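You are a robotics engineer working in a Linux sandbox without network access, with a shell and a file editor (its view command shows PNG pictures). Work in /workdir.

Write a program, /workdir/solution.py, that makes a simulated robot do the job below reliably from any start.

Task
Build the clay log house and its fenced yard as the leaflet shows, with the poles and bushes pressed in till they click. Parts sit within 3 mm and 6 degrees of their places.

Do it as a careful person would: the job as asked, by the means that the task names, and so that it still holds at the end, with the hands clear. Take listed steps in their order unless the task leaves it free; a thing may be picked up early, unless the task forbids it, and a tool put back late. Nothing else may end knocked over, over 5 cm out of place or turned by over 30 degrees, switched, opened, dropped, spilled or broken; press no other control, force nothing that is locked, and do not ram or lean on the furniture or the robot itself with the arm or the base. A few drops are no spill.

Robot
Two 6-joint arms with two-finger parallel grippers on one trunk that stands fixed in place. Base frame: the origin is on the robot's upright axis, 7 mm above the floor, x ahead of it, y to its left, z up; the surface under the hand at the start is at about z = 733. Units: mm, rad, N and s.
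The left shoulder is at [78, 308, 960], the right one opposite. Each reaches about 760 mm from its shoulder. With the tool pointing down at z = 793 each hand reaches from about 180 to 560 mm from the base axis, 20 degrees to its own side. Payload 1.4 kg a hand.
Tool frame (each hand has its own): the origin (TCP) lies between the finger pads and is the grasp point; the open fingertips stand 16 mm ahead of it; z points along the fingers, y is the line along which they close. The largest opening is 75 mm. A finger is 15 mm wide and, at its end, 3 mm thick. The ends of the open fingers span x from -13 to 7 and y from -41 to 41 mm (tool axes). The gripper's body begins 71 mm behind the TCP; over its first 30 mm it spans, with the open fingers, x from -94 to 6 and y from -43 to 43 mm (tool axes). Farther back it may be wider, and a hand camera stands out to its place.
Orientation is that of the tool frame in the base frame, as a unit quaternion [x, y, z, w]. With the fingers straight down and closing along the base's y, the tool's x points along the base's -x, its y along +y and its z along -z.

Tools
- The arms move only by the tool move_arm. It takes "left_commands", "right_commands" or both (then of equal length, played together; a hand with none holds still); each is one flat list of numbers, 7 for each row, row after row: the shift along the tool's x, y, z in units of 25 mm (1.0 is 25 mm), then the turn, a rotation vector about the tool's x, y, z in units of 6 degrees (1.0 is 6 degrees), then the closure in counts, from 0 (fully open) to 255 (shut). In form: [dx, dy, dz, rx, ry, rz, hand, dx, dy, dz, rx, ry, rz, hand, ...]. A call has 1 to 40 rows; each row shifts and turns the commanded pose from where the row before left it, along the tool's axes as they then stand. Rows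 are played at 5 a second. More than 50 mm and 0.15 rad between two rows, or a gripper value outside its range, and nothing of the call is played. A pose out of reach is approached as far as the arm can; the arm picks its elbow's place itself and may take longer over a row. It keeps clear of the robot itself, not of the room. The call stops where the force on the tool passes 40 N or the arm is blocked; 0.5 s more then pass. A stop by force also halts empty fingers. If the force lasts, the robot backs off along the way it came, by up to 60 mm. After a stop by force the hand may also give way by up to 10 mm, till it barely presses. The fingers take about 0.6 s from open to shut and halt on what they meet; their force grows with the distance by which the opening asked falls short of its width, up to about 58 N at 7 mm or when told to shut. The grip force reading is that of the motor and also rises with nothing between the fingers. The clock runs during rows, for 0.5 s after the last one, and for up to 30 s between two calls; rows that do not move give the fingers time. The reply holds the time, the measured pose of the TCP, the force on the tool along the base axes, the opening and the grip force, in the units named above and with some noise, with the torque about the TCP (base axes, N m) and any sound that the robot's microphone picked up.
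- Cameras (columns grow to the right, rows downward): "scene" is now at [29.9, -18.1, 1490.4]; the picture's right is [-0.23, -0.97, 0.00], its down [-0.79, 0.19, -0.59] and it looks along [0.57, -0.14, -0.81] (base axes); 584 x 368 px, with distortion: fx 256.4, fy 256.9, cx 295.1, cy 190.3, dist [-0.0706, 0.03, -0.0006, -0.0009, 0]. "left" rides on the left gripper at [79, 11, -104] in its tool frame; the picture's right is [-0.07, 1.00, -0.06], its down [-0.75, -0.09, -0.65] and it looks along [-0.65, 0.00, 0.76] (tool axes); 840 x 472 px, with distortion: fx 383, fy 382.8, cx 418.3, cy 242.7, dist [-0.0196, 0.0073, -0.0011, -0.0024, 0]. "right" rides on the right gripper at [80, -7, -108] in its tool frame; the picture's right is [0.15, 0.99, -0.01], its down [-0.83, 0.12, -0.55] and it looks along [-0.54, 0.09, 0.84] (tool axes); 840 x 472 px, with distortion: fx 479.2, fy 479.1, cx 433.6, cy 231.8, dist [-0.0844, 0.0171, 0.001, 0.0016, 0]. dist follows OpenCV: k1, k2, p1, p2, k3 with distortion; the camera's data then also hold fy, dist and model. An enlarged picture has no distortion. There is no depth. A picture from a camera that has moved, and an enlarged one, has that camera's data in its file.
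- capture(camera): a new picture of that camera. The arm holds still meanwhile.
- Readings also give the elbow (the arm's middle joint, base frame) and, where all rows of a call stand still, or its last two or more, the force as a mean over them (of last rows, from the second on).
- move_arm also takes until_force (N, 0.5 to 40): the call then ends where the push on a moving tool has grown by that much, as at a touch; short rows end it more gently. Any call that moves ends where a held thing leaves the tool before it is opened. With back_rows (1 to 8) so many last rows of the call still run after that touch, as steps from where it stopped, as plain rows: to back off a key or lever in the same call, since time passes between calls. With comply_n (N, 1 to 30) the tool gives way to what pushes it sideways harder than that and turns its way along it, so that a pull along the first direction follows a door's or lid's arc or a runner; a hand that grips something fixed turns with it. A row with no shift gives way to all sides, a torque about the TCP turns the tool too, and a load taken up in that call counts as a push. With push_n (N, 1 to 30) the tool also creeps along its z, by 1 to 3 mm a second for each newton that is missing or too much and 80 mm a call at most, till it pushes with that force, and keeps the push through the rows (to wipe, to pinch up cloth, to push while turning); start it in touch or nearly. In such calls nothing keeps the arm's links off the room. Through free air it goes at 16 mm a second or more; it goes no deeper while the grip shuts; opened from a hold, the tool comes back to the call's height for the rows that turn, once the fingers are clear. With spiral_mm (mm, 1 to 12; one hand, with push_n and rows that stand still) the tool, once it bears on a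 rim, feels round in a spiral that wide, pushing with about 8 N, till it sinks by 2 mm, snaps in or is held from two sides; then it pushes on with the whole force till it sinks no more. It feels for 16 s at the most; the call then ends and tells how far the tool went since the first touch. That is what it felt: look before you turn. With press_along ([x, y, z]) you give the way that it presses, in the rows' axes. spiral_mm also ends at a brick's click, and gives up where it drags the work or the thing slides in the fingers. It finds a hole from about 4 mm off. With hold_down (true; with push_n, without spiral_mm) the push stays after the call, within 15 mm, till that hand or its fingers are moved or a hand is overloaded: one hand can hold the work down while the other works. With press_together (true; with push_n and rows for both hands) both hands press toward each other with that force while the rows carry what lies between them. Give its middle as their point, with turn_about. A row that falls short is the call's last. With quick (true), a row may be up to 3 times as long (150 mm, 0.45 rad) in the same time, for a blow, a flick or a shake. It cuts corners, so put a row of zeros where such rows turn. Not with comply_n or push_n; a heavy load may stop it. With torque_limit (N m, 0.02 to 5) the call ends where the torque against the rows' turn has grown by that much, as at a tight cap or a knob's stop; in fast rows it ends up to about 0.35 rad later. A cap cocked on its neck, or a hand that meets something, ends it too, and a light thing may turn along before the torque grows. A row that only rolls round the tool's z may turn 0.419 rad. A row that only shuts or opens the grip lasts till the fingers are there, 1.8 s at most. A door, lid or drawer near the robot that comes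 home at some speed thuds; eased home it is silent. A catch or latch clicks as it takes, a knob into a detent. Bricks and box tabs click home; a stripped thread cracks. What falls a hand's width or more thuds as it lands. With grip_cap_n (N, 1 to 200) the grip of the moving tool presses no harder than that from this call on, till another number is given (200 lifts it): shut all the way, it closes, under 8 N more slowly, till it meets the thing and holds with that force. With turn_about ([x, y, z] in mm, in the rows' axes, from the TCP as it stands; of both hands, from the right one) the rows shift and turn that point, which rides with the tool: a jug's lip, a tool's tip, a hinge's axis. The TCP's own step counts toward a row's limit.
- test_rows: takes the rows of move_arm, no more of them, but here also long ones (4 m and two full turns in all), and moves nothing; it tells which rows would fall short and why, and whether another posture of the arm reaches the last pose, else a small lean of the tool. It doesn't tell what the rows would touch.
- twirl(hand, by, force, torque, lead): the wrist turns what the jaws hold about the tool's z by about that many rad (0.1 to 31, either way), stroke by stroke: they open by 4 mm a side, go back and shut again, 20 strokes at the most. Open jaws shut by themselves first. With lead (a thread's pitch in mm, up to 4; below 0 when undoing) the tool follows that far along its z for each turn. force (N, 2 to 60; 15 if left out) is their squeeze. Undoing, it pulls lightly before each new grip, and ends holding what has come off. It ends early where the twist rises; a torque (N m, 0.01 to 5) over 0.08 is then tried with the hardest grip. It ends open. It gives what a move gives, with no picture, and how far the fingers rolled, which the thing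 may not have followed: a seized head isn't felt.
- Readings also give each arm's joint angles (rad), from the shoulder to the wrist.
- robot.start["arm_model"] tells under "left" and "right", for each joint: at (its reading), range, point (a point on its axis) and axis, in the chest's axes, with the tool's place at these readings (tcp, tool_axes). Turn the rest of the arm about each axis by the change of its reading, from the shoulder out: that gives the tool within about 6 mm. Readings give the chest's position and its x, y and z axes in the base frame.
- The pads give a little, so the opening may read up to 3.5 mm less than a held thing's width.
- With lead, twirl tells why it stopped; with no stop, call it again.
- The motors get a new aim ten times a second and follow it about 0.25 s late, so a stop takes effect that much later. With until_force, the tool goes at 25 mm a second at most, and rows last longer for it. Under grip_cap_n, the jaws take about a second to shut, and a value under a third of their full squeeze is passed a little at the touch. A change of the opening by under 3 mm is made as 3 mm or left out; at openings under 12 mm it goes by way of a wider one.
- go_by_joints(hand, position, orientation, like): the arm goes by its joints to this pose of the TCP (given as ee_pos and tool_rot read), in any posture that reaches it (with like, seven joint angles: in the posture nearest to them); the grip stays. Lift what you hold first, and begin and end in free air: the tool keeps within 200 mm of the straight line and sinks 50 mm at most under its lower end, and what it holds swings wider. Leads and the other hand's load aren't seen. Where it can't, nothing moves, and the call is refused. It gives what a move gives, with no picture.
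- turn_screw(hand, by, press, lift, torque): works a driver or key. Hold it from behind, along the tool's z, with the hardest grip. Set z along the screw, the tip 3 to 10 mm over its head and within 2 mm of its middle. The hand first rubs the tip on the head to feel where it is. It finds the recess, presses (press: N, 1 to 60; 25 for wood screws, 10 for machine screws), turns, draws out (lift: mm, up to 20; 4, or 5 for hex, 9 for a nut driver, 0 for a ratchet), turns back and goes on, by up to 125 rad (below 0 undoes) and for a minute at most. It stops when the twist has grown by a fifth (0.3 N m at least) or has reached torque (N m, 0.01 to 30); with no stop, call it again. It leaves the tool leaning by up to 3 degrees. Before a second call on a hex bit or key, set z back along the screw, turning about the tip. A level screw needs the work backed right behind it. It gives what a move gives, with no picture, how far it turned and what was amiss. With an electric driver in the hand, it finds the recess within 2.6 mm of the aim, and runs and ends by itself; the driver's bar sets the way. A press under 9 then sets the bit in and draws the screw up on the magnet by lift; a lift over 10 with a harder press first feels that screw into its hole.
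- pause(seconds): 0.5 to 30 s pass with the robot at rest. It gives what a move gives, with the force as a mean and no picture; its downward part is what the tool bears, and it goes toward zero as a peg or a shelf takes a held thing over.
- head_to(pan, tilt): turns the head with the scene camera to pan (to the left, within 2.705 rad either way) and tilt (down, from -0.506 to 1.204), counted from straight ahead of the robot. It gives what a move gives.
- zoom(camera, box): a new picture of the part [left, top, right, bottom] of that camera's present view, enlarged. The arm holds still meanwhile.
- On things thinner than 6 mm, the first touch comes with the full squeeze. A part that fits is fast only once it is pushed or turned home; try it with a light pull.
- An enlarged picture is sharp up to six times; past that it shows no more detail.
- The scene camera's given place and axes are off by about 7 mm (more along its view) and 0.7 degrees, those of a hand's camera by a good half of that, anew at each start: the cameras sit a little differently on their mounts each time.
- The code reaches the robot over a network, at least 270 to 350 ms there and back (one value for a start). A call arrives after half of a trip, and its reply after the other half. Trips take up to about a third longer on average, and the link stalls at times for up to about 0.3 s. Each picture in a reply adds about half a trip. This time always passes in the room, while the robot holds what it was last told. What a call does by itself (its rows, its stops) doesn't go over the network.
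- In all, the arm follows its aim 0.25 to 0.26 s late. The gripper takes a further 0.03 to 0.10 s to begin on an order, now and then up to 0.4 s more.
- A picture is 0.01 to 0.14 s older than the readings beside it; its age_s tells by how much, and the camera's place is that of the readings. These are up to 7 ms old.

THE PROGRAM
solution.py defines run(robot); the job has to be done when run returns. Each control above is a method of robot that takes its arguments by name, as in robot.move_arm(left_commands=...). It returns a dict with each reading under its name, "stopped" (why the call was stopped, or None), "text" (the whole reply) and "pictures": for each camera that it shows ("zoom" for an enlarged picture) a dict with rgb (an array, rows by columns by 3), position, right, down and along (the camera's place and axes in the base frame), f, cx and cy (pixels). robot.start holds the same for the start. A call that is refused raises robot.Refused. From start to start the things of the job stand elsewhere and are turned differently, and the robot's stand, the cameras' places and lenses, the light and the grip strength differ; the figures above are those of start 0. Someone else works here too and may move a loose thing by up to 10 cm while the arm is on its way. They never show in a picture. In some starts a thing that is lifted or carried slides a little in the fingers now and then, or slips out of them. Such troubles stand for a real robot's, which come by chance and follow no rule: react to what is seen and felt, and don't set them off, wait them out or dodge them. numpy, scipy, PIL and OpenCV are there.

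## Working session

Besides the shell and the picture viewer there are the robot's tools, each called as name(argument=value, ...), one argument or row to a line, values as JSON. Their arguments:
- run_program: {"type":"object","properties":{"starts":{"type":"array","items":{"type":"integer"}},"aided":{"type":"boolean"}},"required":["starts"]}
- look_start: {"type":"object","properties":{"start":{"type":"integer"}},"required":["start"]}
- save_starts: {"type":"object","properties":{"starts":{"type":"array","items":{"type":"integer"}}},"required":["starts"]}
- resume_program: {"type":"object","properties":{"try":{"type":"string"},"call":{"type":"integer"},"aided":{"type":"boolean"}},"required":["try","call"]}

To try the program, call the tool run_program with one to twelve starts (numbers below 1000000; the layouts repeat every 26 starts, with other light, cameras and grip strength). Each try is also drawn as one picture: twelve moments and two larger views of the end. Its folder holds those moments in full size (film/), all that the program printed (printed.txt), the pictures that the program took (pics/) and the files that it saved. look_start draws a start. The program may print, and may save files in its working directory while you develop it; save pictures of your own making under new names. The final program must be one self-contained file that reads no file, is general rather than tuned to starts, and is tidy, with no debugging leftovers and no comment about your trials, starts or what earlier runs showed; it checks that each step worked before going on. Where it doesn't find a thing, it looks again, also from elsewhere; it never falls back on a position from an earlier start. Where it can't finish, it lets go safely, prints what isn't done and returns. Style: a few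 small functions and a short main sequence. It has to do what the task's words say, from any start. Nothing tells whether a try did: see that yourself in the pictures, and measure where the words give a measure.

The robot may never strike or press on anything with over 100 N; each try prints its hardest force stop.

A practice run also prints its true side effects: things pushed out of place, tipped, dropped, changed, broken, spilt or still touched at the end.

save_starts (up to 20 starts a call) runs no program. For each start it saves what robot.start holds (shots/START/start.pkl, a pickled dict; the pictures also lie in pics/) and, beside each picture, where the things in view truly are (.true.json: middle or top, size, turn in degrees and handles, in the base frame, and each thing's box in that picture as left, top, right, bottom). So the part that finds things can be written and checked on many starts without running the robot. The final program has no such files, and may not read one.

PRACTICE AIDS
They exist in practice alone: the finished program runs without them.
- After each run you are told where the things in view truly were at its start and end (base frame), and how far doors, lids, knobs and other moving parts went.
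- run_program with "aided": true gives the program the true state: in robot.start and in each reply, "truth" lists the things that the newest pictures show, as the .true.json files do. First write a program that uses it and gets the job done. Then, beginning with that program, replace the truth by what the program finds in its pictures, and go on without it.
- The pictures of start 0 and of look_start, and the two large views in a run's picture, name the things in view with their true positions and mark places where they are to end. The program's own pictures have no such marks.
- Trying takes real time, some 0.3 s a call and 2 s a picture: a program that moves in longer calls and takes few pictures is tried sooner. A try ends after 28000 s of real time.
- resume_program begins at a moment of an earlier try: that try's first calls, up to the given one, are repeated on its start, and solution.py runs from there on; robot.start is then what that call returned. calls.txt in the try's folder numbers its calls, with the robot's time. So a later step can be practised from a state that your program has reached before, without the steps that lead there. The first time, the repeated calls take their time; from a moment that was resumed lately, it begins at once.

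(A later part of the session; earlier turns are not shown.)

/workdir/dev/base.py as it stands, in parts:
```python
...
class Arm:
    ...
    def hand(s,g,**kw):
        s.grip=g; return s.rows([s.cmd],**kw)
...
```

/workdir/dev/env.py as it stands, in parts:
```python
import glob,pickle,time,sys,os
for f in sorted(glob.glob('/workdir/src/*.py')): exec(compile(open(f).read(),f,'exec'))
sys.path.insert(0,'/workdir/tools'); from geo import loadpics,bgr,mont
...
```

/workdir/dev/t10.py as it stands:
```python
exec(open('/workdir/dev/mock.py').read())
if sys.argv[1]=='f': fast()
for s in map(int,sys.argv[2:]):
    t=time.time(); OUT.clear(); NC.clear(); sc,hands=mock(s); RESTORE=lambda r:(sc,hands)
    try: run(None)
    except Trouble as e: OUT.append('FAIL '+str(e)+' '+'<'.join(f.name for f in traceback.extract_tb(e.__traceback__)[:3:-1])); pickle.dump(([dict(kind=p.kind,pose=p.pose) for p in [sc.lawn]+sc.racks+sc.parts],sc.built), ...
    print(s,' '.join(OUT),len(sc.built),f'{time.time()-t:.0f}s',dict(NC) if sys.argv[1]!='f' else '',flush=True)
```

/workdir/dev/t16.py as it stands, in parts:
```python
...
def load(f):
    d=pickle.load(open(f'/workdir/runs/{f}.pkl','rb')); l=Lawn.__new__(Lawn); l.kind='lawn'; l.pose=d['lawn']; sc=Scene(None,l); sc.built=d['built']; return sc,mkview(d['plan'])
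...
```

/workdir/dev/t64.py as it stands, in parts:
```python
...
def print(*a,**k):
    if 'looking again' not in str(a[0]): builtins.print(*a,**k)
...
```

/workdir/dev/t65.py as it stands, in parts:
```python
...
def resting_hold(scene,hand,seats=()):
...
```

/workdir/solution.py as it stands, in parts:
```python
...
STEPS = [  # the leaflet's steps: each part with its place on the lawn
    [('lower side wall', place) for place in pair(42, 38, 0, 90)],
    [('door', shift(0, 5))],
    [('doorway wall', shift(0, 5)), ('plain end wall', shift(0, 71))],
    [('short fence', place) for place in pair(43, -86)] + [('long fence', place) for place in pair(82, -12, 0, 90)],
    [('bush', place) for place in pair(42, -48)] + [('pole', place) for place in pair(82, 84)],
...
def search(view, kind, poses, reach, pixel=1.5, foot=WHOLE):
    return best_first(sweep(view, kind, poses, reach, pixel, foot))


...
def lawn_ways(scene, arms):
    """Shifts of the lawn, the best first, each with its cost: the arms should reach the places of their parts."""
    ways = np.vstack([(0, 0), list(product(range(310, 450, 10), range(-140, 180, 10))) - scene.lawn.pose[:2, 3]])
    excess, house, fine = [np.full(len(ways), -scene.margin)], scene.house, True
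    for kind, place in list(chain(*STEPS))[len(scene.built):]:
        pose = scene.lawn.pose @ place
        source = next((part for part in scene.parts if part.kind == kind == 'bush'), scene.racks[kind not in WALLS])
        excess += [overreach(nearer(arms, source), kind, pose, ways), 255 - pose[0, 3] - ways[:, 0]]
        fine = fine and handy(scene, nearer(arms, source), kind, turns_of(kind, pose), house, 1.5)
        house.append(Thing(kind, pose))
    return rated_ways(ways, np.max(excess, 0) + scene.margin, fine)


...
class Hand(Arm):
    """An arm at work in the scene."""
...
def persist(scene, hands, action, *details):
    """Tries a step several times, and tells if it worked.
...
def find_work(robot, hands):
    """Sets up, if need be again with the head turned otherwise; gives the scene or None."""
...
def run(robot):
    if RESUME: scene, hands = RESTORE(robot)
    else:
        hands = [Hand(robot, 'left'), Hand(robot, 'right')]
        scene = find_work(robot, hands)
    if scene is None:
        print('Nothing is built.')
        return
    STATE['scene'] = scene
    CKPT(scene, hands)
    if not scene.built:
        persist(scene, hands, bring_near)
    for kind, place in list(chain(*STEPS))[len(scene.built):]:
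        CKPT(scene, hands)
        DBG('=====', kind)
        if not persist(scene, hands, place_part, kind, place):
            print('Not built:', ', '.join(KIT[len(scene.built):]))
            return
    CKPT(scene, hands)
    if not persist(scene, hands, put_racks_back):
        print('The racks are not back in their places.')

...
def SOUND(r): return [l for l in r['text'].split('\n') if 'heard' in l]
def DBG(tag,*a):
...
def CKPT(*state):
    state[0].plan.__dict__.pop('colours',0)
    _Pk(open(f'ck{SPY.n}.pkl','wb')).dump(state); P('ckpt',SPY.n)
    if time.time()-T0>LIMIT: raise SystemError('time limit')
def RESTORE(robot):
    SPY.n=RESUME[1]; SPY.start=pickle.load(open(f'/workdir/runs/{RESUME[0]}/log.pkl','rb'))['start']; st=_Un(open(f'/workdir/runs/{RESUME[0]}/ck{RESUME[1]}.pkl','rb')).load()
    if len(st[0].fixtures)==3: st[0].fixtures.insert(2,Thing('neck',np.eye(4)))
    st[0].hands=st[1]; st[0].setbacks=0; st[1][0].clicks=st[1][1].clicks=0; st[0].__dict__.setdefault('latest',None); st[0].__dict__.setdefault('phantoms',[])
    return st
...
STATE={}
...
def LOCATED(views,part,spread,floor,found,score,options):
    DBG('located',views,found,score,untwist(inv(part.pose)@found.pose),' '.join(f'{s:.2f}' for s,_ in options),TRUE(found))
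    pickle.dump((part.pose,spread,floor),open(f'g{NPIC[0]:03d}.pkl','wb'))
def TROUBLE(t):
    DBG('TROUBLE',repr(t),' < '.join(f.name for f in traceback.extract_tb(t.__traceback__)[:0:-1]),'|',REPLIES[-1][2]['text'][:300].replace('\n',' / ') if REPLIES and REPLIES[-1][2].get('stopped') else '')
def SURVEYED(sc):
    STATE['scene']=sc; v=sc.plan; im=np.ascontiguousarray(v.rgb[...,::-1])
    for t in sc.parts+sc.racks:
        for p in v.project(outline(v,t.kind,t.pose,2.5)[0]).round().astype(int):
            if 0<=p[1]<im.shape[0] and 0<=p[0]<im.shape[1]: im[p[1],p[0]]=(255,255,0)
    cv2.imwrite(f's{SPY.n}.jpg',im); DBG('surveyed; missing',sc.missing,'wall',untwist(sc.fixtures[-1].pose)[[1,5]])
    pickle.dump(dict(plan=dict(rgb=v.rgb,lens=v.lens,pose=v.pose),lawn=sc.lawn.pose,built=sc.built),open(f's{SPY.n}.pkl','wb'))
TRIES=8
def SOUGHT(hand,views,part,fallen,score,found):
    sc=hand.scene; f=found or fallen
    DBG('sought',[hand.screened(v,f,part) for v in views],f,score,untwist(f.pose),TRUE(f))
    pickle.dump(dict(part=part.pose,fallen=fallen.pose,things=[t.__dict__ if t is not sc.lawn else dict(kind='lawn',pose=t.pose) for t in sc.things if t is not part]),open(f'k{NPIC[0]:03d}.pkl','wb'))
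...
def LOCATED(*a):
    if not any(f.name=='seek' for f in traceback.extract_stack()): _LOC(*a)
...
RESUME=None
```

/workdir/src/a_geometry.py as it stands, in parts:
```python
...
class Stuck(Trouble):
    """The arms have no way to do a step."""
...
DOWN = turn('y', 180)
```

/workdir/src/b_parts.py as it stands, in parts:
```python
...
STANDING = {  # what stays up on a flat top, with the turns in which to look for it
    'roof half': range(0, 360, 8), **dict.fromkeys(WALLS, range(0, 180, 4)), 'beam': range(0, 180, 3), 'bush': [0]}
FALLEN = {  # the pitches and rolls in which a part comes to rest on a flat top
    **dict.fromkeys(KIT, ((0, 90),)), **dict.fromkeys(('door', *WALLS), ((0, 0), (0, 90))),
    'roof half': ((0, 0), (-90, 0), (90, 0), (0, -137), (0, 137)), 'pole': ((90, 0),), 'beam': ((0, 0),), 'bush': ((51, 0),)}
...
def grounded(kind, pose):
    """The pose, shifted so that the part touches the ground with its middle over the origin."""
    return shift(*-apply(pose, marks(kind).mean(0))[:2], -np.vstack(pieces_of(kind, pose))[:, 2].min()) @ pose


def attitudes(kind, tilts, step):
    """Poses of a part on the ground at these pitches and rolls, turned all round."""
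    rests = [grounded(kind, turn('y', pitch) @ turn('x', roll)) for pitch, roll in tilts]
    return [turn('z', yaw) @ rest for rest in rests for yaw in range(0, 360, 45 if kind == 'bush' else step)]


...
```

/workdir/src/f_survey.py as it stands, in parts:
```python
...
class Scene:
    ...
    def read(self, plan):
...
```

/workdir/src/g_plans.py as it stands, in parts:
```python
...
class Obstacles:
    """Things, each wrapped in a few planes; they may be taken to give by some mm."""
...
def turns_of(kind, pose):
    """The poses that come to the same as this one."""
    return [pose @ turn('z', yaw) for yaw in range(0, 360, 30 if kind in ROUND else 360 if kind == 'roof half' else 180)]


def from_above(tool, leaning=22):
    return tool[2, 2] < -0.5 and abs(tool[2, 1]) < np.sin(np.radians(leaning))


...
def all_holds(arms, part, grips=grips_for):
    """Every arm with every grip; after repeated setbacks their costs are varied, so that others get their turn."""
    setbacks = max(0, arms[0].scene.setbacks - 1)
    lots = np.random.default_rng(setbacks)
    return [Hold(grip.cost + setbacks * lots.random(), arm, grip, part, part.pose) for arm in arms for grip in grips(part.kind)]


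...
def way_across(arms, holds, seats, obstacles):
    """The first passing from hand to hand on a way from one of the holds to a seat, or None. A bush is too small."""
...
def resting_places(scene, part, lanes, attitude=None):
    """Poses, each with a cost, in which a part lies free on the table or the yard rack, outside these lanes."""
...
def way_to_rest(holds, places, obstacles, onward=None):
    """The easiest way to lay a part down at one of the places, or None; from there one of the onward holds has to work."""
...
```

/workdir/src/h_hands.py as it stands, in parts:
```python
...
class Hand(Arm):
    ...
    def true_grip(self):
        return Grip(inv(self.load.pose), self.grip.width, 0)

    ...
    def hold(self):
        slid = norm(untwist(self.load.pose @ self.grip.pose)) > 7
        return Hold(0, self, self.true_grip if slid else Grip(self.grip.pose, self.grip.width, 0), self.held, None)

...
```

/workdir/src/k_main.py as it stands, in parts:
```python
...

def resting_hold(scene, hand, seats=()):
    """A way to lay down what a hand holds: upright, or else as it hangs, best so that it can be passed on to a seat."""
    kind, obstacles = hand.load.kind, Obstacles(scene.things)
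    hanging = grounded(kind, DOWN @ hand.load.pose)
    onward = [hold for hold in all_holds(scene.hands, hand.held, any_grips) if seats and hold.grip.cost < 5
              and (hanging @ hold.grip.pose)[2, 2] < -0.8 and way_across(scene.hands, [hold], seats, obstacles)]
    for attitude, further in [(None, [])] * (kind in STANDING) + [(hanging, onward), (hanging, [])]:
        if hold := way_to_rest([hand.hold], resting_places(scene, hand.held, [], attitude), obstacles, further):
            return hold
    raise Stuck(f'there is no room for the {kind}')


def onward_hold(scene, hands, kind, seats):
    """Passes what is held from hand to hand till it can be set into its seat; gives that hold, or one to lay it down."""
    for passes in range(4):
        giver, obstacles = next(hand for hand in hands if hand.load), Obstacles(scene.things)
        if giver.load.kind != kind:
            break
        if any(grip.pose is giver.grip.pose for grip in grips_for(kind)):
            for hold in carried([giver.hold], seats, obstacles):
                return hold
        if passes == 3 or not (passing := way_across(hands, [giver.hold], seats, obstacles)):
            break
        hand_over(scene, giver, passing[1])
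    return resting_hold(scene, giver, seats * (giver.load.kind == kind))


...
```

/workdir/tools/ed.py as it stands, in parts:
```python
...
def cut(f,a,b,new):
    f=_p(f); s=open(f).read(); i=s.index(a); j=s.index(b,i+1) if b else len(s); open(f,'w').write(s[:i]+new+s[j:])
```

```bash
cd /workdir && cat src/a_geometry.py src/b_parts.py; grep -n "FALLEN\|STANDING\|def attitudes\|def grounded" src/*.py; cat dev/t64.py dev/t65.py; cat tools/all.sh tools/ed.py
```

```text
"""Builds the clay log house and its fenced yard, in the leaflet's order.

The head camera finds the lawn and the parts. The lawn's speckles then serve as the target that calibrates both
arms and that ties each close picture to the work. One hand carries a part, the other watches it from the side.
Lengths are in mm, joint angles in rad, other angles in degrees. Poses are 4 x 4 matrices.
"""
from collections import Counter, namedtuple
from contextlib import suppress
from functools import cached_property, lru_cache
from itertools import chain, permutations, product

import cv2
import numpy as np
from numpy.linalg import inv, norm
from scipy.optimize import least_squares
from scipy.spatial.transform import Rotation


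class Trouble(Exception):
    """A step did not work out."""


class Lost(Trouble):
    """Something is not where it was thought to be."""


class Stuck(Trouble):
    """The arms have no way to do a step."""


# ---------------------------------------------------------------- poses

def shift(x=0.0, y=0.0, z=0.0):
    pose = np.eye(4)
    pose[:3, 3] = x, y, z
    return pose


def turn(axis, degrees):
    i, j = {'x': (1, 2), 'y': (2, 0), 'z': (0, 1)}[axis]
    pose, angle = np.eye(4), np.radians(degrees)
    pose[i, i] = pose[j, j] = np.cos(angle)
    pose[j, i], pose[i, j] = np.sin(angle), -np.sin(angle)
    return pose


def twist(vector):
    """The pose that a shift and a rotation vector stand for."""
    pose = shift(*vector[:3])
    pose[:3, :3] = cv2.Rodrigues(np.radians(vector[3:6]))[0]
    return pose


def untwist(pose):
    return np.r_[pose[:3, 3], np.degrees(Rotation.from_matrix(pose[:3, :3]).as_rotvec())]


def apply(pose, points):
    return np.asarray(points, float) @ pose[:3, :3].T + pose[:3, 3]


def nudged(pose, vector):
    """The pose, shifted and turned about its own origin along the outer axes."""
    return shift(*pose[:3, 3]) @ twist(vector) @ shift(*-pose[:3, 3]) @ pose


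def difference(pose, other):
    """The nudge that takes other to pose."""
    return np.r_[pose[:3, 3] - other[:3, 3], untwist(pose @ inv(other))[3:]]


def heading(vector):
    return np.degrees(np.arctan2(vector[1], vector[0]))


def upright(pose):
    return shift(*pose[:3, 3]) @ turn('z', heading(pose[:, 0]))


def unit(vectors):
    return vectors / np.maximum(norm(vectors, axis=-1, keepdims=True), 1e-9)


DOWN = turn('y', 180)


# ---------------------------------------------------------------- the parts
# A shape is a list of convex pieces, each given by its corner points. A part's x runs along it, its y through it
# and its z upward, from the middle of the face on which it sits.

def rod(start, end, radius, cap, flat=1.0):
    """A bar along x or z with rounded ends; flat narrows it across y."""
    start, end = np.array(start, float), np.array(end, float)
    along, angles = unit(end - start), np.radians(np.arange(0, 360, 22.5))
    ring = radius * (np.outer(np.cos(angles), (0, 1, 0)) + flat * np.outer(np.sin(angles), np.cross(along, (0, 1, 0))))
    return np.vstack([tip + sign * along * cap * inset + ring * (1 - cap / radius * lack)
                      for tip, sign in ((start, 1), (end, -1)) for inset, lack in ((0, 0.8), (0.3, 0.27), (0.85, 0))])


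def block(xs, ys, zs):
    return np.array(list(product(xs, ys, zs)), float)


def prism(outline, half):
    return np.array([(x, y, z) for x, z in outline for y in (-half, half)], float)


def logs(start, end, *courses):
    return [rod((start, 0, 9 * k + 4.5), (end, 0, 9 * k + 4.5), 5.5, 3.8, 0.85) for k in courses]


def peg(x, length):
    return rod((x, 0, -length), (x, 0, 2), 3, 1.8)


def fence(half, pickets):
    return ([rod((x, 0, 0), (x, 0, 31), 4.5, 3) for x in (-half, half)]
            + [rod((x, 0, 3.5), (x, 0, 27.5), 3.2, 2.8) for x in pickets]
            + [rod((-half, 0, z), (half, 0, z), 1.8, 1) for z in (10.5, 21.5)])


def gable_top():
    return ([prism([(side * 52, 27), (side * 5.5, 62.5), (side * 5.5, 27)], 5.1) for side in (-1, 1)]
            + [block((-6, 6), (-5, 5), (27, 56))])


def roof_slopes():
    outline = np.array([(60.6, 0), (63, 3.3), (0, 51), (0, 45.7)])
    return [prism(outline * (side, 1), 25)[:, [1, 0, 2]] for side in (-1, 1)]


def roof_moss():
    outline = np.array([(59, 6), (60.5, 8), (5, 49.5), (5, 46.5)])
    verges = [prism(outline * (side, 1), 2.5)[:, [1, 0, 2]] + (22.5, 0, 0) for side in (-1, 1)]
    return [np.vstack([block((-25, 25), (-6, 6), (48, 60)), block((-23, 23), (-4, 4), (62.3,))]), *verges]


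def directions(count):
    """Unit vectors, spread evenly from straight up to straight down."""
    up, around = np.linspace(1, -1, count), 2.39996 * np.arange(count)
    return np.c_[np.sqrt(1 - up ** 2) * np.cos(around), np.sqrt(1 - up ** 2) * np.sin(around), up]


def patch(x, y, half_x, half_y):
    return block((x - half_x, x + half_x), (y - half_y, y + half_y), (RACK_TOP,))


RACK_TOP, LAWN_THICKNESS = 14, 18
HALVES = {'lawn': (95, 100), 'wall rack': (140, 120), 'yard rack': (140, 120)}
BALL_MIDDLE = shift(z=10.8)
ROSES = np.array([apply(turn('z', 30 * k) @ turn('y', slope), (0, 0, 11.38))
                  for k, slope in enumerate([0] + [47.3, 88.6] * 6)])
SLOTS = list(product((-68, 68), (-87, -29, 29, 87)))
WALLS = ('lower side wall', 'window wall', 'plain end wall', 'doorway wall', 'gable')
SHAPES = {  # pieces by their stuff; later ones show in front of earlier ones
    'lower side wall': {'clay': logs(-43, 43, 0, 1, 2) + logs(-27, 27, 3)},
    'window wall': {'clay': logs(-43, 43, 0, 1) + logs(-27, 27, 2)},
    'plain end wall': {'clay': logs(-36, 36, 0, 1, 2) + logs(-52, 52, 3)},
    'doorway wall': {'clay': logs(-36, -11, 0, 1, 2) + logs(11, 36, 0, 1, 2) + logs(-52, 52, 3)},
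    'gable': {'clay': logs(-36, 36, 0, 1) + logs(-52, 52, 2) + gable_top()},
    'door': {'dark': [block((-10, 10), (-3, 3), (-8, 26))]},
    'short fence': {'wood': [peg(-19, 8), peg(19, 8)], 'fence': fence(19, [0])},
    'long fence': {'wood': [peg(-36, 8), peg(36, 8)], 'fence': fence(36, [-12, 12])},
    'pole': {'wood': [peg(0, 7)], 'dark': [rod((0, 0, 0), (0, 0, 42), 6, 2.5), rod((0, 0, 40), (0, 0, 60), 6, 4)],
             'fence': [rod((0, 0, 41.5), (0, 0, 48.5), 6.7, 1)]},
    'bush': {'wood': [peg(0, 7)], 'roses': [apply(BALL_MIDDLE, 11.7 * directions(200))]},
    'beam': {'timber': [rod((-47.5, 0, 5), (47.5, 0, 5), 5, 1)]},
    'roof half': {'tile': roof_slopes(), 'moss': roof_moss()},
    'wall rack': {'wood': [patch(0, 0, 140, 120)], 'dark': [patch(x, y, 53, 6.2) for x, y in SLOTS]},
    'yard rack': {'wood': [patch(0, 0, 140, 120)],
                  'dark': [patch(78.5, -37.5, 49, 3), patch(25.5, -91.5, 3, 3), patch(90.5, -91.5, 3, 3)]},
    'lawn': {'moss': [block((-95, 95), (-100, 100), (-LAWN_THICKNESS, 0))]},
    'dowel': {'wood': [rod((0, 0, 0), (0, 0, 60), 2, 2)]},
    'table': {'wood': [block((0, 1000), (-900, 900), (-300, 0))]},
    'trunk': {'dark': [block((-100, 165), (-415, 415), (700, 897))]},
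    'neck': {'dark': [block((-100, 60), (-70, 70), (897, 1500))]},
    'room wall': {'paint': [block((-700, 700), (0, 500), (-500, 900))]},
}
SHAPES['upturned bush'] = dict(reversed(SHAPES['bush'].items()))
TONES = {  # least and most redness and brightness, beside the lawn's
    'clay': ((0.7, -0.35), (1.3, 0)), 'fence': ((0.55, -0.2), (1.1, 0.3)), 'dark': ((0.45, -0.6), (1, -0.15)),
    'wood': ((0.35, -0.05), (0.75, 0.3)), 'tile': ((0.45, -0.3), (1, 0.1)), 'moss': ((-0.2, -0.2), (0.15, 0.1)),
    'timber': ((0.45, -0.08), (0.75, 0.3)), 'roses': ((0, -0.2), (1.1, 0.15))}
SEATS = {  # where parts stand in the racks
    'wall rack': [(WALLS, shift(x, y, 5)) for x, y in SLOTS],
    'yard rack': [((kind,), shift(x, y, RACK_TOP)) for kind, xs, y in (
        ('long fence', (-85, 20), 15.5), ('door', (108,), 15.5), ('short fence', (-102, -24.5), -39),
        ('pole', (-99, -44), -91.5)) for x in xs],
}


def pair(x, y, z=0, yaw=0):
    return [shift(side * x, y, z) @ turn('z', yaw) for side in (-1, 1)]


STEPS = [  # the leaflet's steps: each part with its place on the lawn
    [('lower side wall', place) for place in pair(42, 38, 0, 90)],
    [('door', shift(0, 5))],
    [('doorway wall', shift(0, 5)), ('plain end wall', shift(0, 71))],
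    [('short fence', place) for place in pair(43, -86)] + [('long fence', place) for place in pair(82, -12, 0, 90)],
    [('bush', place) for place in pair(42, -48)] + [('pole', place) for place in pair(82, 84)],
    [('window wall', place) for place in pair(42, 38, 36, 90)],
    [('gable', shift(0, y, 36)) for y in (5, 71)],
    [('beam', shift(0, 38, 92) @ turn('z', 90))],
    [('roof half', shift(0, 38 + side * 25.7, 57) @ turn('z', side * 90)) for side in (-1, 1)],
]
KIT = [kind for step in STEPS for kind, _ in step]
STANDING = {  # what stays up on a flat top, with the turns in which to look for it
    'roof half': range(0, 360, 8), **dict.fromkeys(WALLS, range(0, 180, 4)), 'beam': range(0, 180, 3), 'bush': [0]}
FALLEN = {  # the pitches and rolls in which a part comes to rest on a flat top
    **dict.fromkeys(KIT, ((0, 90),)), **dict.fromkeys(('door', *WALLS), ((0, 0), (0, 90))),
    'roof half': ((0, 0), (-90, 0), (90, 0), (0, -137), (0, 137)), 'pole': ((90, 0),), 'beam': ((0, 0),), 'bush': ((51, 0),)}


def ball_lying(tilt=51):
    """The pose of a bush on the ground; at the least tilt its peg touches too."""
    return shift(z=12) @ turn('y', tilt) @ inv(BALL_MIDDLE)


def pieces_of(kind, pose):
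    return [apply(pose, piece) for pieces in SHAPES[kind].values() for piece in pieces]


@lru_cache(None)
def marks(kind):
    """Points spread over a part."""
    points = np.hstack([np.linspace(piece, piece.mean(0), 6) for piece in pieces_of(kind, np.eye(4))]).reshape(-1, 3)
    chosen, distances = [], 1000 - points[:, 2]
    while distances.max() > 9:
        chosen.append(points[distances.argmax()])
        distances = np.minimum(distances, norm(points - chosen[-1], axis=1))
    return np.array(chosen)


def grounded(kind, pose):
    """The pose, shifted so that the part touches the ground with its middle over the origin."""
    return shift(*-apply(pose, marks(kind).mean(0))[:2], -np.vstack(pieces_of(kind, pose))[:, 2].min()) @ pose


def attitudes(kind, tilts, step):
    """Poses of a part on the ground at these pitches and rolls, turned all round."""
    rests = [grounded(kind, turn('y', pitch) @ turn('x', roll)) for pitch, roll in tilts]
    return [turn('z', yaw) @ rest for rest in rests for yaw in range(0, 360, 45 if kind == 'bush' else step)]


class Thing:
    misses = 0  # how often the fingers have shut on nothing where it seemed to be

    def __init__(self, kind, pose):
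        self.kind, self.pose = kind, pose

    @property
    def pieces(self):
        return pieces_of(self.kind, self.pose)

    @property
    def points(self):
        return apply(self.pose, marks(self.kind))

    @property
    def middle(self):
        return self.points.mean(0)


def all_pieces(things):
    return [piece for thing in things for piece in thing.pieces]
src/b_parts.py:123:STANDING = {  # what stays up on a flat top, with the turns in which to look for it
src/b_parts.py:125:FALLEN = {  # the pitches and rolls in which a part comes to rest on a flat top
src/b_parts.py:150:def grounded(kind, pose):
src/b_parts.py:155:def attitudes(kind, tilts, step):
src/f_survey.py:252:        self.gather(plan, STANDING, self.paper, False)
src/f_survey.py:253:        self.gather(plan, FALLEN, self.paper, True)
src/f_survey.py:266:            rests = attitudes(kind, FALLEN[kind], 6) if fallen else [turn('z', yaw) for yaw in STANDING[kind]]
src/h_hands.py:273:    flat, leaning = attitudes(kind, FALLEN[kind], 5), attitudes(kind, product(range(-90, 91, 18), rolls), 10)
src/k_main.py:15:        if other is not part and other.kind in (STANDING if hemmed_in else LYING) and norm(other.middle - part.middle) < 130:
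src/k_main.py:58:    for attitude, further in [(None, [])] * (kind in STANDING) + [(hanging, onward), (hanging, [])]:
src/k_main.py:127:            scene.gather(scene.balanced(plan), FALLEN, unseen | scene.paper, True)
# mock: a part has fallen near its pick place; whole recovery with routes
exec(open('/workdir/dev/mock.py').read())
Fitting.insert=lambda s:s.hand.travel(s.hand.holding(shift(z=60)@s.seat)); Fitting.release=lambda s:s.hand.let_go()
ALL=list(chain(*STEPS)); TRIES=6; Hand.seek=lambda s,p:True
_D=DBG
def DBG(*a):
    _D(*a)
    if a[0]=='===== nudge': OUT.append(f'nudge{a[2].astype(int).tolist()}')
    if a[0]=='REFUSED': OUT.append(f'REFUSED{a[1]:.0f},{a[2]:.0f}')
def TROUBLE(t): OUT.append('T:'+'<'.join(f.name for f in traceback.extract_tb(t.__traceback__)[:0:-1][:3]))
_loc=located
def located(views,part,*a):
    s,f=_loc(views,part,*a); return s,Thing(f.kind,f.pose@twist(RS.normal(0,1,6)*(1.2,1.2,1.2,1,1,1)))
_j=Arm.jump; WORST=[99]
def jump(self,angles):
    if getattr(self,'scene',None):
        ob,ot=Obstacles(self.scene.things),self.other.bulk()
        WORST[0]=min(WORST[0],*(self.room(a,ob,ot) for a in np.linspace(self.angles,angles,20)[1:]))
    _j(self,angles)
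Arm.jump=jump
import builtins
def print(*a,**k):
    if 'looking again' not in str(a[0]): builtins.print(*a,**k)
for s in map(int,sys.argv[1:]):
    sc,hands=mock(s%20); _t,_e=Hand.travel,Hand.examine; i_,r_=Fitting.insert,Fitting.release; fast(); persist(sc,hands,bring_near); Hand.travel,Hand.examine=_t,_e; Fitting.insert,Fitting.release=i_,r_
    rs=np.random.RandomState(s); done=set()
    for kind,place in ALL:
        part=[p for p in sc.parts if p.kind==kind][-1]; a=part.middle; ob=Obstacles(sc.things,part); old=part.pose; first=[p.kind for p in sc.parts].count(kind)==2
        if first:
            sc.parts.remove([p for p in sc.parts if p.kind==kind][rs.randint(2)]); sc.built.append((kind,place)); continue
        for _ in range(500):
            rests=attitudes(kind,FALLEN[kind][-1:] if kind!='roof half' else FALLEN[kind],5); xy=a+rs.normal(0,25,3); part.pose=shift(*xy[:2],sc.support(xy))@rests[rs.randint(len(rests))]
            if ob.gaps(part.points+(0,0,2)).min()>0: break
        part.known=1; OUT.clear(); t=time.time(); keep=[p for p in sc.parts if p is not part]; p0=part.pose; WORST[0]=99; sc.latest=part
        if not persist(sc,hands,place_part,kind,place):
            OUT.append('FAIL'); sc.parts=[p for p in sc.parts if p.kind!=kind]; sc.built.append((kind,place)); sc.margin=15
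            for h in hands: h.load=None; h.opening=h.width=75; h.rise()
        print(s,kind,xy[:2].round(),round(sc.support(xy)-sc.height),p0[2,:3].round(1),' '.join(OUT),f'room {WORST[0]:.0f} {time.time()-t:.0f}s',flush=True)
src=open('/workdir/dev/t64.py').read()
a,b=src.split('for s in map(int')
exec(a)
_rh=resting_hold; N=[0]
def resting_hold(scene,hand,seats=()):
    kind, obstacles = hand.load.kind, Obstacles(scene.things)
    hanging = grounded(kind, DOWN @ hand.load.pose)
    if kind=='door':
        cand=[hold for hold in all_holds(scene.hands, hand.held, any_grips) if seats and hold.grip.cost < 5 and (hanging @ hold.grip.pose)[2, 2] < -0.8]
        print('held',hand.name,hand.grip.width,hand.grip.pose[:3,3].round(),hand.grip.pose[:3,2].round(2),'hanging',hanging[2,:3].round(2))
        print('  ',[(h.arm.name[0],h.grip.width,int(h.grip.pose[2,3]),h.grip.pose[:3,2].round(1).tolist()) for h in cand if way_across(scene.hands,[h],seats,obstacles)],len(cand))
        N[0]+=1
        if N[0]>2: sys.exit()
    return _rh(scene,hand,seats)
exec('for s in map(int'+b)
export OMP_NUM_THREADS=1 OPENBLAS_NUM_THREADS=1; cd /workdir
(python3 dev/t10.py $1 0 1 2 3 4 5 6 7 8 9 > /tmp/s0.txt 2>&1 &  python3 dev/t10.py $1 10 11 12 13 14 15 16 17 18 19 > /tmp/s1.txt 2>&1; wait); cat /tmp/s0.txt /tmp/s1.txt | grep -v "looking again"
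def _p(f): return '/workdir/'+f if '/' in f else f'/workdir/src/{f}.py'
def sub(f,a,b):
    f=_p(f); s=open(f).read(); assert s.count(a)>=1,(f,a); open(f,'w').write(s.replace(a,b))
def cut(f,a,b,new):
    f=_p(f); s=open(f).read(); i=s.index(a); j=s.index(b,i+1) if b else len(s); open(f,'w').write(s[:i]+new+s[j:])
```

```bash
cd /workdir && python3 - <<'E'
exec(open('tools/ed.py').read())
cut('k_main','def resting_hold','def onward_hold','''def resting_hold(scene, hand, seats=()):
    """A way to lay down what a hand holds: upright, flat, or else as it hangs; best where it can be passed on to a seat."""
    kind, obstacles = hand.load.kind, Obstacles(scene.things)
    rests = [pose for rest in attitudes(kind, FALLEN[kind], 360) for pose in turns_of(kind, rest)]
    flat, hanging = min(rests, key=lambda rest: (rest @ hand.true_grip.pose)[2, 2]), grounded(kind, DOWN @ hand.load.pose)
    onward = [hold for hold in all_holds(scene.hands, hand.held, any_grips) if seats and hold.grip.cost < 5
              and from_above(flat @ hold.grip.pose) and way_across(scene.hands, [hold], seats, obstacles)]
    for attitude, further in [(None, [])] * (kind in STANDING) + [(flat, onward), (flat, []), (hanging, [])]:
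        if hold := way_to_rest([hand.hold], resting_places(scene, hand.held, [], attitude), obstacles, further):
            return hold
    raise Stuck(f'there is no room for the {kind}')


''')
E
cat dev/mock.py | head -80; export OMP_NUM_THREADS=1 OPENBLAS_NUM_THREADS=1; (python3 dev/t64.py 1 2 > /tmp/a.txt 2>&1 & python3 dev/t64.py 17 5 > /tmp/b.txt 2>&1; wait); cat /tmp/a.txt /tmp/b.txt | cut -c1-260
```

```text
exec(open('/workdir/dev/env.py').read())
import traceback
OUT=[]
def DBG(*a):
    if a[0]=='===== pass': OUT.append('pass:'+a[1])
    if a[0]=='===== push': OUT.append(f'push:{a[1][:4]}{a[2].astype(int).tolist()}'.replace(' ',''))
    elif a[0]=='===== drag': OUT.append(f'{a[1][:4]}/{a[4][:3]}{a[5].astype(int).tolist()}'.replace(' ',''))
def SOUND(r): return ''
def CKPT(*a): pass
def LOCATED(*a): pass
def TROUBLE(t): OUT.append('TROUBLE '+str(t))
NC=Counter(); RESUME=1; TRIES=3; STATE={}
def _jump(self,angles):
    NC['jump']+=1
    if ((angles<JOINT_LOW)|(angles>JOINT_HIGH)).any(): print('LIMIT',angles)
    self.read=self.command=self.forward(angles)
def _play(self,path,**o):
    NC['play']+=1; NC['rows']+=len(path); self.read=self.command=self.forward(path[-1]); self.width=max(self.opening,getattr(self,'want',0)); self.clicks=1
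def _look(self,point,radius):
    NC['look']+=1; return View(np.zeros((475,840,3),np.uint8),self.lens,self.pose@self.mount)
Arm.jump=_jump; Arm.play=_play; Arm.look=_look; Arm.straining=lambda s,a,f:np.zeros(6); LAG=LAG*0+1e-6
_g=Hand.grasp
def g(self,thing,grip,*a): self.want=grip.width; return _g(self,thing,grip,*a)
Hand.grasp=g
_ld=Hand.lay_down
def ld(self,pose): OUT.append(f'lay:{self.load.kind[:5]}{pose[:2,3].astype(int).tolist()}'.replace(' ','')); _ld(self,pose); self.scene.parts[-1].known=1
Hand.lay_down=ld
def located(views,part,*a):
    if part.kind=='bush' and len(views)>1 and not hasattr(part,'known'): part.known=1; return 1,Thing('bush',shift(*(part.pose@BALL_MIDDLE)[:3,3]-(0,0,12))@turn('z',RS.uniform(0,360))@ball_lying())
    return 1,Thing(part.kind,part.pose)
Scene.survey=lambda s,*a:None
def look_again(*a): pass
Scene.track=lambda s,b:None
def mock(s):
    global RS; RS=np.random.RandomState(s)
    sc=mkscene(s); hands=sc.hands=mkarms(s); sc.lawn.seen_in=lambda v:sc.lawn.pose; sc.homes={r.kind:r.pose for r in sc.racks+[sc.lawn]}
    for h,o in zip(hands,hands[::-1]): h.rise(); h.scene,h.other=sc,o
    return sc,hands
def fast():
    def tr(self,*goals): self.read=self.command=goals[0]
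    Hand.travel=tr
    def ex(self,part,grip):
        self.scene.latest=part
        if part.kind=='bush' and not hasattr(part,'known'): part.known=1; part.pose=shift(*(part.pose@BALL_MIDDLE)[:3,3]-(0,0,12))@turn('z',RS.uniform(0,360))@ball_lying()
    Hand.examine=ex
    Fitting.insert=lambda s:s.hand.travel(s.hand.holding(s.seat)); Fitting.release=lambda s:s.hand.let_go()
1 lower side wall [477. 229.] 14 [0. 1. 0.] pass:left room 4 2s
1 door [ 440. -452.] 0 [0. 1. 0.] lay:door[262,-439] pass:right room 4 40s
1 doorway wall [441. 400.] 14 [0. 1. 0.] pass:left room 7 1s
1 plain end wall [411. 267.] 14 [0. 1. 0.] pass:left room 7 1s
1 short fence [ 372. -238.] 14 [0. 1. 0.] pass:right room 12 1s
1 long fence [ 422. -228.] 14 [0. 1. 0.] pass:right room 11 2s
1 bush [508. -60.] 0 [-0.8  0.   0.6]  room 27 1s
1 pole [ 344. -212.] 14 [-1.  0.  0.]  room 29 0s
1 window wall [357. 293.] 14 [0. 1. 0.] pass:left room 18 2s
1 gable [532. 285.] 14 [0. 1. 0.] pass:left room 20 2s
1 beam [ 389. -368.] 14 [0. 0. 1.]  room 46 0s
1 roof half [ 402. -470.] 0 [0. 0. 1.]  room 32 1s
2 lower side wall [367. 417.] 14 [0. 1. 0.] pass:left room 4 2s
2 door [ 466. -447.] 14 [0. 1. 0.] pass:right room 22 1s
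2 doorway wall [434. 319.] 14 [0. 1. 0.] pass:left room 7 2s
2 plain end wall [442. 400.] 14 [0. 1. 0.] pass:left room 7 2s
2 short fence [ 447. -286.] 14 [0. 1. 0.] pass:right room 20 2s
2 long fence [ 491. -309.] 14 [0. 1. 0.] pass:right room 15 2s
2 bush [ 291. -215.] 0 [-0.8  0.   0.6]  room 36 1s
2 pole [ 384. -153.] 0 [-1.  0.  0.] T:next_move<<lambda><fetch T:next_move<<lambda><fetch nudge[25, 0] T:next_move<<lambda><fetch T:next_move<<lambda><fetch T:next_move<<lambda><fetch T:next_move<<lambda><fetch FAIL room 14 14s
2 window wall [356. 266.] 14 [0. 1. 0.] pass:left room 21 2s
2 gable [532. 445.] 14 [0. 1. 0.] pass:left room 16 2s
2 beam [ 239. -319.] 0 [0. 0. 1.]  room 1 0s
2 roof half [ 581. -346.] 14 [ 0.   0.7 -0.7] pass:right room 26 2s
17 lower side wall [ 373. -254.] 14 [0. 1. 0.] pass:right room 4 2s
17 door [535. 226.] 14 [0. 1. 0.] lay:door[516,90] lay:door[322,229] pass:left room 5 72s
17 doorway wall [ 438. -418.] 14 [0. 1. 0.] pass:right room 7 2s
17 plain end wall [ 376. -246.] 14 [0. 1. 0.] pass:right room 7 1s
17 short fence [462. 313.] 14 [0. 1. 0.] pass:left room 12 2s
17 long fence [547. 370.] 14 [0. 1. 0.] pass:left room 15 1s
17 bush [ 243. -256.] 0 [-0.8  0.   0.6] lay:bush[250,-262] room 8 4s
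17 pole [444. 363.] 14 [-1.  0.  0.] pass:left room 10 10s
17 window wall [ 495. -356.] 14 [0. 1. 0.] pass:right room 20 1s
17 gable [ 568. -206.] 0 [0. 1. 0.] T:next_move<<lambda><fetch T:next_move<<lambda><fetch T:next_move<<lambda><fetch lay:roof[300,420] T:best_pull<drag<bring_near T:next_move<<lambda><fetch T:next_move<<lambda><fetch FAIL room 27 4s
17 beam [438. 303.] 14 [0. 0. 1.]  room 46 0s
17 roof half [287. 449.] 0 [ 0.  -0.7 -0.7] pass:left pass:right room 14 12s
5 lower side wall [495. 204.] 14 [0. 1. 0.] pass:left room 4 2s
5 door [ 518. -430.] 14 [0. 1. 0.] lay:door[439,-532] pass:right room 14 42s
5 doorway wall [461. 214.] 14 [0. 1. 0.] pass:left room 7 1s
5 plain end wall [407. 318.] 14 [0. 1. 0.] pass:left room 7 2s
5 short fence [ 457. -295.] 14 [0. 1. 0.] pass:right room 12 1s
5 long fence [ 543. -322.] 14 [0. 1. 0.] pass:right room -1 2s
5 bush [ 346. -277.] 0 [-0.8  0.   0.6] lay:bush[330,-278] room 26 3s
5 pole [ 421. -288.] 14 [-1.  0.  0.] pass:right room 11 7s
5 window wall [353. 181.] 14 [0. 1. 0.] pass:left room 19 3s
5 gable [553. 248.] 14 [0. 1. 0.] pass:left room 17 2s
5 beam [ 490. -382.] 14 [0. 0. 1.]  room 19 0s
5 roof half [ 579. -359.] 14 [ 0.  -0.7 -0.7] lay:roof[557,-324] pass:right room 16 44s
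```

```bash
cd /workdir && mv dev/drops.txt dev/drops.on && time bash tools/all.sh f | cut -c1-250
```

```text
0 lay:doorw[315,390] yard/lon[-50,60] lawn/dow[-131,102] lay:roof[300,240] lay:roof[480,195] push:yard[63,-3] push:lawn[-18,-78] push:yard[-4,-66] 20 11s 
1 lawn/dow[-167,-58] lay:roof[405,-525] lay:bush[516,-60] yard/sho[-80,0] lay:bush[255,-306] lay:bush[405,-216] push:yard[89,8] 20 18s 
2 lay:roof[345,-510] lay:beam[285,-300] yard/sho[0,-40] lay:bush[412,-349] lawn/dow[-195,-37] wall/low[-110,0] lay:roof[525,-75] push:wall[119,7] push:lawn[9,72] push:yard[13,46] 20 13s 
3 lay:roof[465,-495] lay:bush[246,180] lay:bush[306,225] yard/lon[-180,-110] lawn/dow[-171,-149] push:yard[69,-2] lawn/pol[37,32] lawn/pol[37,32] push:yard[1,56] push:lawn[109,4] lawn/lon[-8,49] push:yard[2,69] push:yard[115,-4] 20 14s 
4 lay:beam[270,255] lay:bush[336,-420] lay:bush[411,-420] wall/gab[-120,-80] lawn/dow[-107,-83] lawn/dow[-59,-46] lay:roof[435,225] lay:bush[397,-424] lay:roof[495,495] lawn/sho[39,30] push:lawn[91,-9] lawn/sho[15,47] push:wall[1,67] push:wall[128,-2
5 lawn/dow[-154,40] lay:lower[270,420] wall/pla[-60,20] lay:roof[390,-555] lay:bush[321,-405] lay:bush[330,-216] lay:roof[525,-270] push:wall[68,4] 20 22s 
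6 lay:roof[450,-495] lay:roof[285,-390] lay:bush[292,-214] yard/sho[-50,-30] lawn/dow[-165,-90] wall/low[-60,-20] lay:bush[445,-307] lay:bush[300,-201] push:wall[71,5] push:yard[60,1] 20 31s 
7 wall/low[-110,20] lawn/dow[-149,68] lay:roof[540,-135] yard/lon[-20,0] lay:bush[349,-382] lay:bush[255,-171] push:wall[116,13] push:wall[3,-32] 20 17s 
8 lawn/dow[-85,-3] lawn/dow[-85,-3] lawn/dow[-47,-1] wall/low[-180,0] lay:roof[315,-510] lay:bush[315,-186] push:wall[148,-59] push:wall[29,71] 20 13s 
9 lawn/dow[-100,15] lawn/dow[-52,7] lay:lower[510,60] wall/pla[-130,0] lay:bush[270,-248] lay:bush[265,-232] push:wall[127,-40] push:wall[14,46] 20 21s 
10 lay:roof[300,225] lawn/dow[-172,34] lay:roof[420,-540] lay:bush[246,-375] lay:bush[255,-308] wall/gab[-80,0] lay:bush[274,-397] push:wall[89,7] 20 17s 
11 lay:roof[465,-420] lay:bush[259,292] lay:bush[274,352] yard/sho[-120,-120] lay:roof[480,-450] yard/doo[20,-60] lawn/dow[-126,-243] lay:bush[246,285] lawn/sho[23,44] push:lawn[145,66] push:yard[-17,67] push:lawn[24,11] push:yard[-22,86] lawn/lon[-2
12 lawn/dow[-204,-76] wall/pla[-70,0] lay:roof[540,-195] push:wall[77,-13] 20 11s 
13 lawn/dow[-90,49] lawn/dow[-90,49] lawn/dow[-20,11] wall/doo[-140,60] push:wall[136,-83] 20 12s 
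14 lawn/dow[-66,14] lawn/dow[-66,14] lawn/dow[-66,14] lay:beam[270,-330] lay:bush[411,-555] wall/low[-120,0] lay:roof[495,330] push:wall[129,-7] 20 12s 
15 lawn/dow[-68,-31] lawn/dow[-68,-31] lawn/dow[-18,-8] lay:bush[321,-270] yard/sho[-50,0] lay:bush[330,-186] push:yard[59,6] 20 15s 
16 lawn/dow[-67,-10] lawn/dow[-67,-10] lawn/dow[-22,-3] lay:bush[247,-169] lay:bush[246,-240] wall/gab[-100,0] lay:bush[280,-337] lay:roof[510,405] push:wall[108,11] 20 39s 
17 lawn/dow[-75,1] lawn/dow[-75,1] lay:bush[246,-165] wall/pla[-70,0] lay:roof[345,390] lay:bush[262,-244] push:wall[79,9] 20 14s 
18 lawn/dow[-191,-56] lay:doorw[315,510] wall/low[-90,0] lay:bush[300,-263] lay:roof[525,-225] push:wall[99,3] 20 11s 
19 lawn/dow[-70,-20] lawn/dow[-70,-20] lay:roof[525,-510] lay:beam[345,-330] lay:bush[306,-225] yard/pol[-80,0] push:yard[87,16] 20 11s 
real	2m57.696s
user	5m34.817s
sys	0m0.591s
```

```bash
cd /workdir && grep -n "DBG\|SOUND\|LOCATED\|SOUGHT\|SURVEYED\|TROUBLE\|CKPT\|RESTORE\|RESUME\|STATE\|TRIES" src/*.py | cut -c1-170
```

```text
src/f_survey.py:125:    DBG(' rack', score, difference(pose, rack.pose))
src/f_survey.py:148:            DBG(' seated', part.kind, score, np.degrees(np.arccos(min(1, part.pose[2, 2]))))
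src/f_survey.py:239:        SURVEYED(self)
src/f_survey.py:273:                DBG(' loose', kind, fallen, score, part.middle)
src/h_hands.py:66:            DBG('REFUSED', self.slack(goal), self.room(self.inverse(goal), obstacles, others))
src/h_hands.py:143:        DBG(' lawn', self.name, None if seen is None else difference(seen, lawn.pose))
src/h_hands.py:188:            if views[1:]: SOUGHT(self, views[-2:], part, fallen, score, found)
src/h_hands.py:212:        DBG('gripped', difference(self.pose, thing.pose @ grip.pose), self.width)
src/h_hands.py:290:    LOCATED(views, part, spread, floor, Thing('bush', pose), score, sights)
src/h_hands.py:315:    LOCATED(views, part, spread, floor, found, score, options)
src/i_fitting.py:5:ENTRIES = {  # heights over the seat: where a part comes between others, where it has to be in line; its leading point
src/i_fitting.py:19:        self.tip = turn('z', 180 * (hand.load.pose[0, 0] < 0)) @ shift(*ENTRIES[self.kind][2])
src/i_fitting.py:80:            DBG(' pushed', force, untwist(inv(self.seat) @ hand.held.pose), hand.reply[hand.name + '_wrist_force'], SOUND(hand.reply))
src/i_fitting.py:87:        hand, depth = self.hand, ENTRIES[self.kind][1] - 4.5
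src/i_fitting.py:92:            DBG(' probed', untwist(inv(self.seat) @ hand.held.pose), hand.reply[hand.name + '_wrist_force'])
src/i_fitting.py:97:        hand, tip, (clear, entry, _) = self.hand, self.tip, ENTRIES[self.kind]
src/i_fitting.py:104:        DBG(' trim', trim)
src/i_fitting.py:111:            DBG(' landed', untwist(inv(goal) @ hand.held.pose @ tip), hand.reply[hand.name + '_wrist_force'])
src/j_boards.py:49:            DBG('===== aside', part.kind)
src/j_boards.py:79:    DBG('hauled', way, difference(hand.pose, start), hand.reply[hand.name + '_wrist_force'])
src/j_boards.py:88:    DBG('===== drag', board.kind, way, hand.name, handle.kind, stretch)
src/j_boards.py:104:        DBG('arrangement', [(board.kind, way.round()) for board, way in shifts])
src/j_boards.py:145:            DBG('===== nudge', part.kind, way)
src/j_boards.py:174:        DBG('===== back', [(rack.kind, difference(scene.homes[rack.kind], rack.pose).round()) for rack in astray])
src/j_boards.py:181:            DBG('===== push', board.kind, way)
src/k_main.py:39:    DBG('===== pass', giver.name, untwist(hold.pose))
src/k_main.py:86:        DBG('fetched', hold.part.kind, hold.arm.name, hold.cost)
src/k_main.py:138:    for attempt in range(TRIES):
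src/k_main.py:152:            TROUBLE(trouble)
src/k_main.py:153:            CKPT(scene, hands)
src/k_main.py:186:    if RESUME: scene, hands = RESTORE(robot)
src/k_main.py:193:    STATE['scene'] = scene
src/k_main.py:194:    CKPT(scene, hands)
src/k_main.py:198:        CKPT(scene, hands)
src/k_main.py:199:        DBG('=====', kind)
src/k_main.py:203:    CKPT(scene, hands)
```

```bash
cd /workdir && cat > tools/final.py <<'E'
import glob,re
s=''.join(open(f).read() for f in sorted(glob.glob('/workdir/src/*.py')))
def sub(a,b):
    global s
    assert a in s,a
    s=s.replace(a,b)
s=re.sub(r"(?m)^ *(if [^\n]*: )?(DBG|LOCATED|SOUGHT|SURVEYED|TROUBLE|CKPT)\(.*\n",'',s)
s=re.sub(r"(?m)^ *STATE\[.*\n",'',s)
sub('''    if RESUME: scene, hands = RESTORE(robot)
    else:
        hands = [Hand(robot, 'left'), Hand(robot, 'right')]
        scene = find_work(robot, hands)
''','''    hands = [Hand(robot, 'left'), Hand(robot, 'right')]
    scene = find_work(robot, hands)
''')
sub('''    if not scene.built:
        persist(''','    persist(')
sub('''    for kind, place in list(chain(*STEPS))[len(scene.built):]:
        if not persist''','''    for kind, place in chain(*STEPS):
        if not persist''')
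sub('range(TRIES)','range(10)')
s=re.sub(r'\n+# -------','\n\n\n# -------',s)
s=re.sub(r'\n{4,}','\n\n\n',s).rstrip()+'\n'
assert not re.search(r'\b(DBG|SOUND|LOCATED|SOUGHT|SURVEYED|TROUBLE|CKPT|RESTORE|RESUME|STATE|TRIES)\b',s)
compile(s,'s','exec'); open('/workdir/solution.py','w').write(s); print(s.count('\n'),'lines')
E
python3 tools/final.py; python3 -m pyflakes solution.py 2>&1 | head; awk 'length>130' solution.py | wc -l; cp -r src /tmp/src_bak10
```

```text
2460 lines
python3.13: No module named pyflakes
3
```

run_program(
  starts=[59,60],
)

```text
start 59: the program ran to its end; ended at 1317 s after 874 calls; force stops 0; side effects: none; picture: runs/048_start59/film.png
truly, at the start (base frame, mm): log house lawn middle [510.0, -95.0, 781.0], turned -99.0 degrees; lower side wall middle [458.0, 260.0, 765.0], turned 96.0 degrees; lower side wall middle [472.0, 125.0, 765.0], turned 96.0 degrees; doorway wall middle [516.0, 267.0, 765.0], turned 96.0 degrees; plain end wall middle [530.0, 131.0, 765.0], turned 96.0 degrees; window wall middle [573.0, 273.0, 761.0], turned 96.0 degrees; window wall middle [588.0, 137.0, 761.0], turned 96.0 degrees; log gable middle [631.0, 279.0, 779.0], turned 96.0 degrees; log gable middle [645.0, 143.0, 779.0], turned 96.0 degrees; plank door middle [412.0, -506.0, 764.0], turned 80.0 degrees; ridge beam middle [290.0, -439.0, 760.0], turned -80.0 degrees; roof half middle [497.0, -363.0, 787.0], turned 93.0 degrees; roof half middle [508.0, -530.0, 780.0], turned 152.0 degrees; long fence middle [445.0, -316.0, 768.0], turned 80.0 degrees; long fence middle [427.0, -419.0, 768.0], turned 80.0 degrees; short fence middle [394.0, -290.0, 768.0], turned 80.0 degrees
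truly, at the end (base frame, mm): log house lawn middle [339.0, -46.0, 781.0], turned -89.0 degrees; lower side wall middle [377.0, -3.0, 778.0], turned -179.0 degrees; lower side wall middle [378.0, -87.0, 778.0], turned -179.0 degrees; doorway wall middle [345.0, -46.0, 778.0], turned 91.0 degrees; plain end wall middle [410.0, -44.0, 778.0], turned 91.0 degrees; window wall middle [377.0, -3.0, 810.0], turned -179.0 degrees; log gable middle [344.0, -46.0, 828.0], turned 91.0 degrees; plank door middle [344.0, -47.0, 769.0], turned -89.0 degrees; roof half middle [402.0, -45.0, 849.0], turned 91.0 degrees; roof half middle [351.0, -46.0, 849.0], turned -89.0 degrees; long fence middle [330.0, -129.0, 773.0], turned -179.0 degrees; long fence middle [326.0, 35.0, 773.0], turned 1.0 degrees; short fence middle [255.0, -92.0, 773.0], turned 92.0 degrees; short fence middle [253.0, -5.0, 773.0], turned -89.0 degrees; corner pole middle [421.0, 38.0, 787.0], turned 81.0 degrees; corner pole middle [425.0, -126.0, 787.0], turned -88.0 degrees
the lawn is not where it was; looking again

start 60: the program ran to its end; ended at 1321 s after 881 calls; force stops 0; side effects: none; picture: runs/048_start60/film.png
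truly, at the start (base frame, mm): log house lawn middle [571.0, -3.0, 777.0], turned -96.0 degrees; lower side wall middle [674.0, 334.0, 761.0], turned 69.0 degrees; lower side wall middle [517.0, 249.0, 761.0], turned 69.0 degrees; doorway wall middle [620.0, 355.0, 761.0], turned 69.0 degrees; plain end wall middle [571.0, 228.0, 761.0], turned 69.0 degrees; window wall middle [566.0, 376.0, 756.0], turned 69.0 degrees; window wall middle [626.0, 207.0, 756.0], turned 69.0 degrees; log gable middle [728.0, 314.0, 775.0], turned -111.0 degrees; log gable middle [680.0, 187.0, 775.0], turned 69.0 degrees; plank door middle [472.0, -433.0, 760.0], turned 76.0 degrees; ridge beam middle [380.0, -397.0, 756.0], turned 97.0 degrees; roof half middle [608.0, -247.0, 776.0], turned 53.0 degrees; roof half middle [540.0, -394.0, 783.0], turned 87.0 degrees; long fence middle [519.0, -245.0, 763.0], turned 76.0 degrees; long fence middle [494.0, -347.0, 763.0], turned 76.0 degrees; short fence middle [471.0, -216.0, 763.0], turned 76.0 degrees
truly, at the end (base frame, mm): log house lawn middle [352.0, -11.0, 777.0], turned -99.0 degrees; lower side wall middle [395.0, 25.0, 774.0], turned -9.0 degrees; lower side wall middle [382.0, -58.0, 774.0], turned -8.0 degrees; doorway wall middle [356.0, -12.0, 774.0], turned -99.0 degrees; window wall middle [383.0, -59.0, 805.0], turned -8.0 degrees; log gable middle [422.0, -22.0, 823.0], turned 82.0 degrees; log gable middle [357.0, -12.0, 823.0], turned 81.0 degrees; plank door middle [356.0, -12.0, 765.0], turned -99.0 degrees; roof half middle [414.0, -21.0, 844.0], turned 81.0 degrees; roof half middle [364.0, -13.0, 844.0], turned -99.0 degrees; long fence middle [352.0, 72.0, 768.0], turned -8.0 degrees; long fence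 middle [327.0, -91.0, 768.0], turned 172.0 degrees; short fence middle [260.0, -42.0, 768.0], turned -99.0 degrees; short fence middle [273.0, 43.0, 768.0], turned 82.0 degrees; corner pole middle [447.0, 57.0, 782.0], turned 2.0 degrees; corner pole middle [422.0, -105.0, 782.0], turned 156.0 degrees
stopped (right hand): the held thing left the tool; the commanded pose is now the measured one; looking again
```

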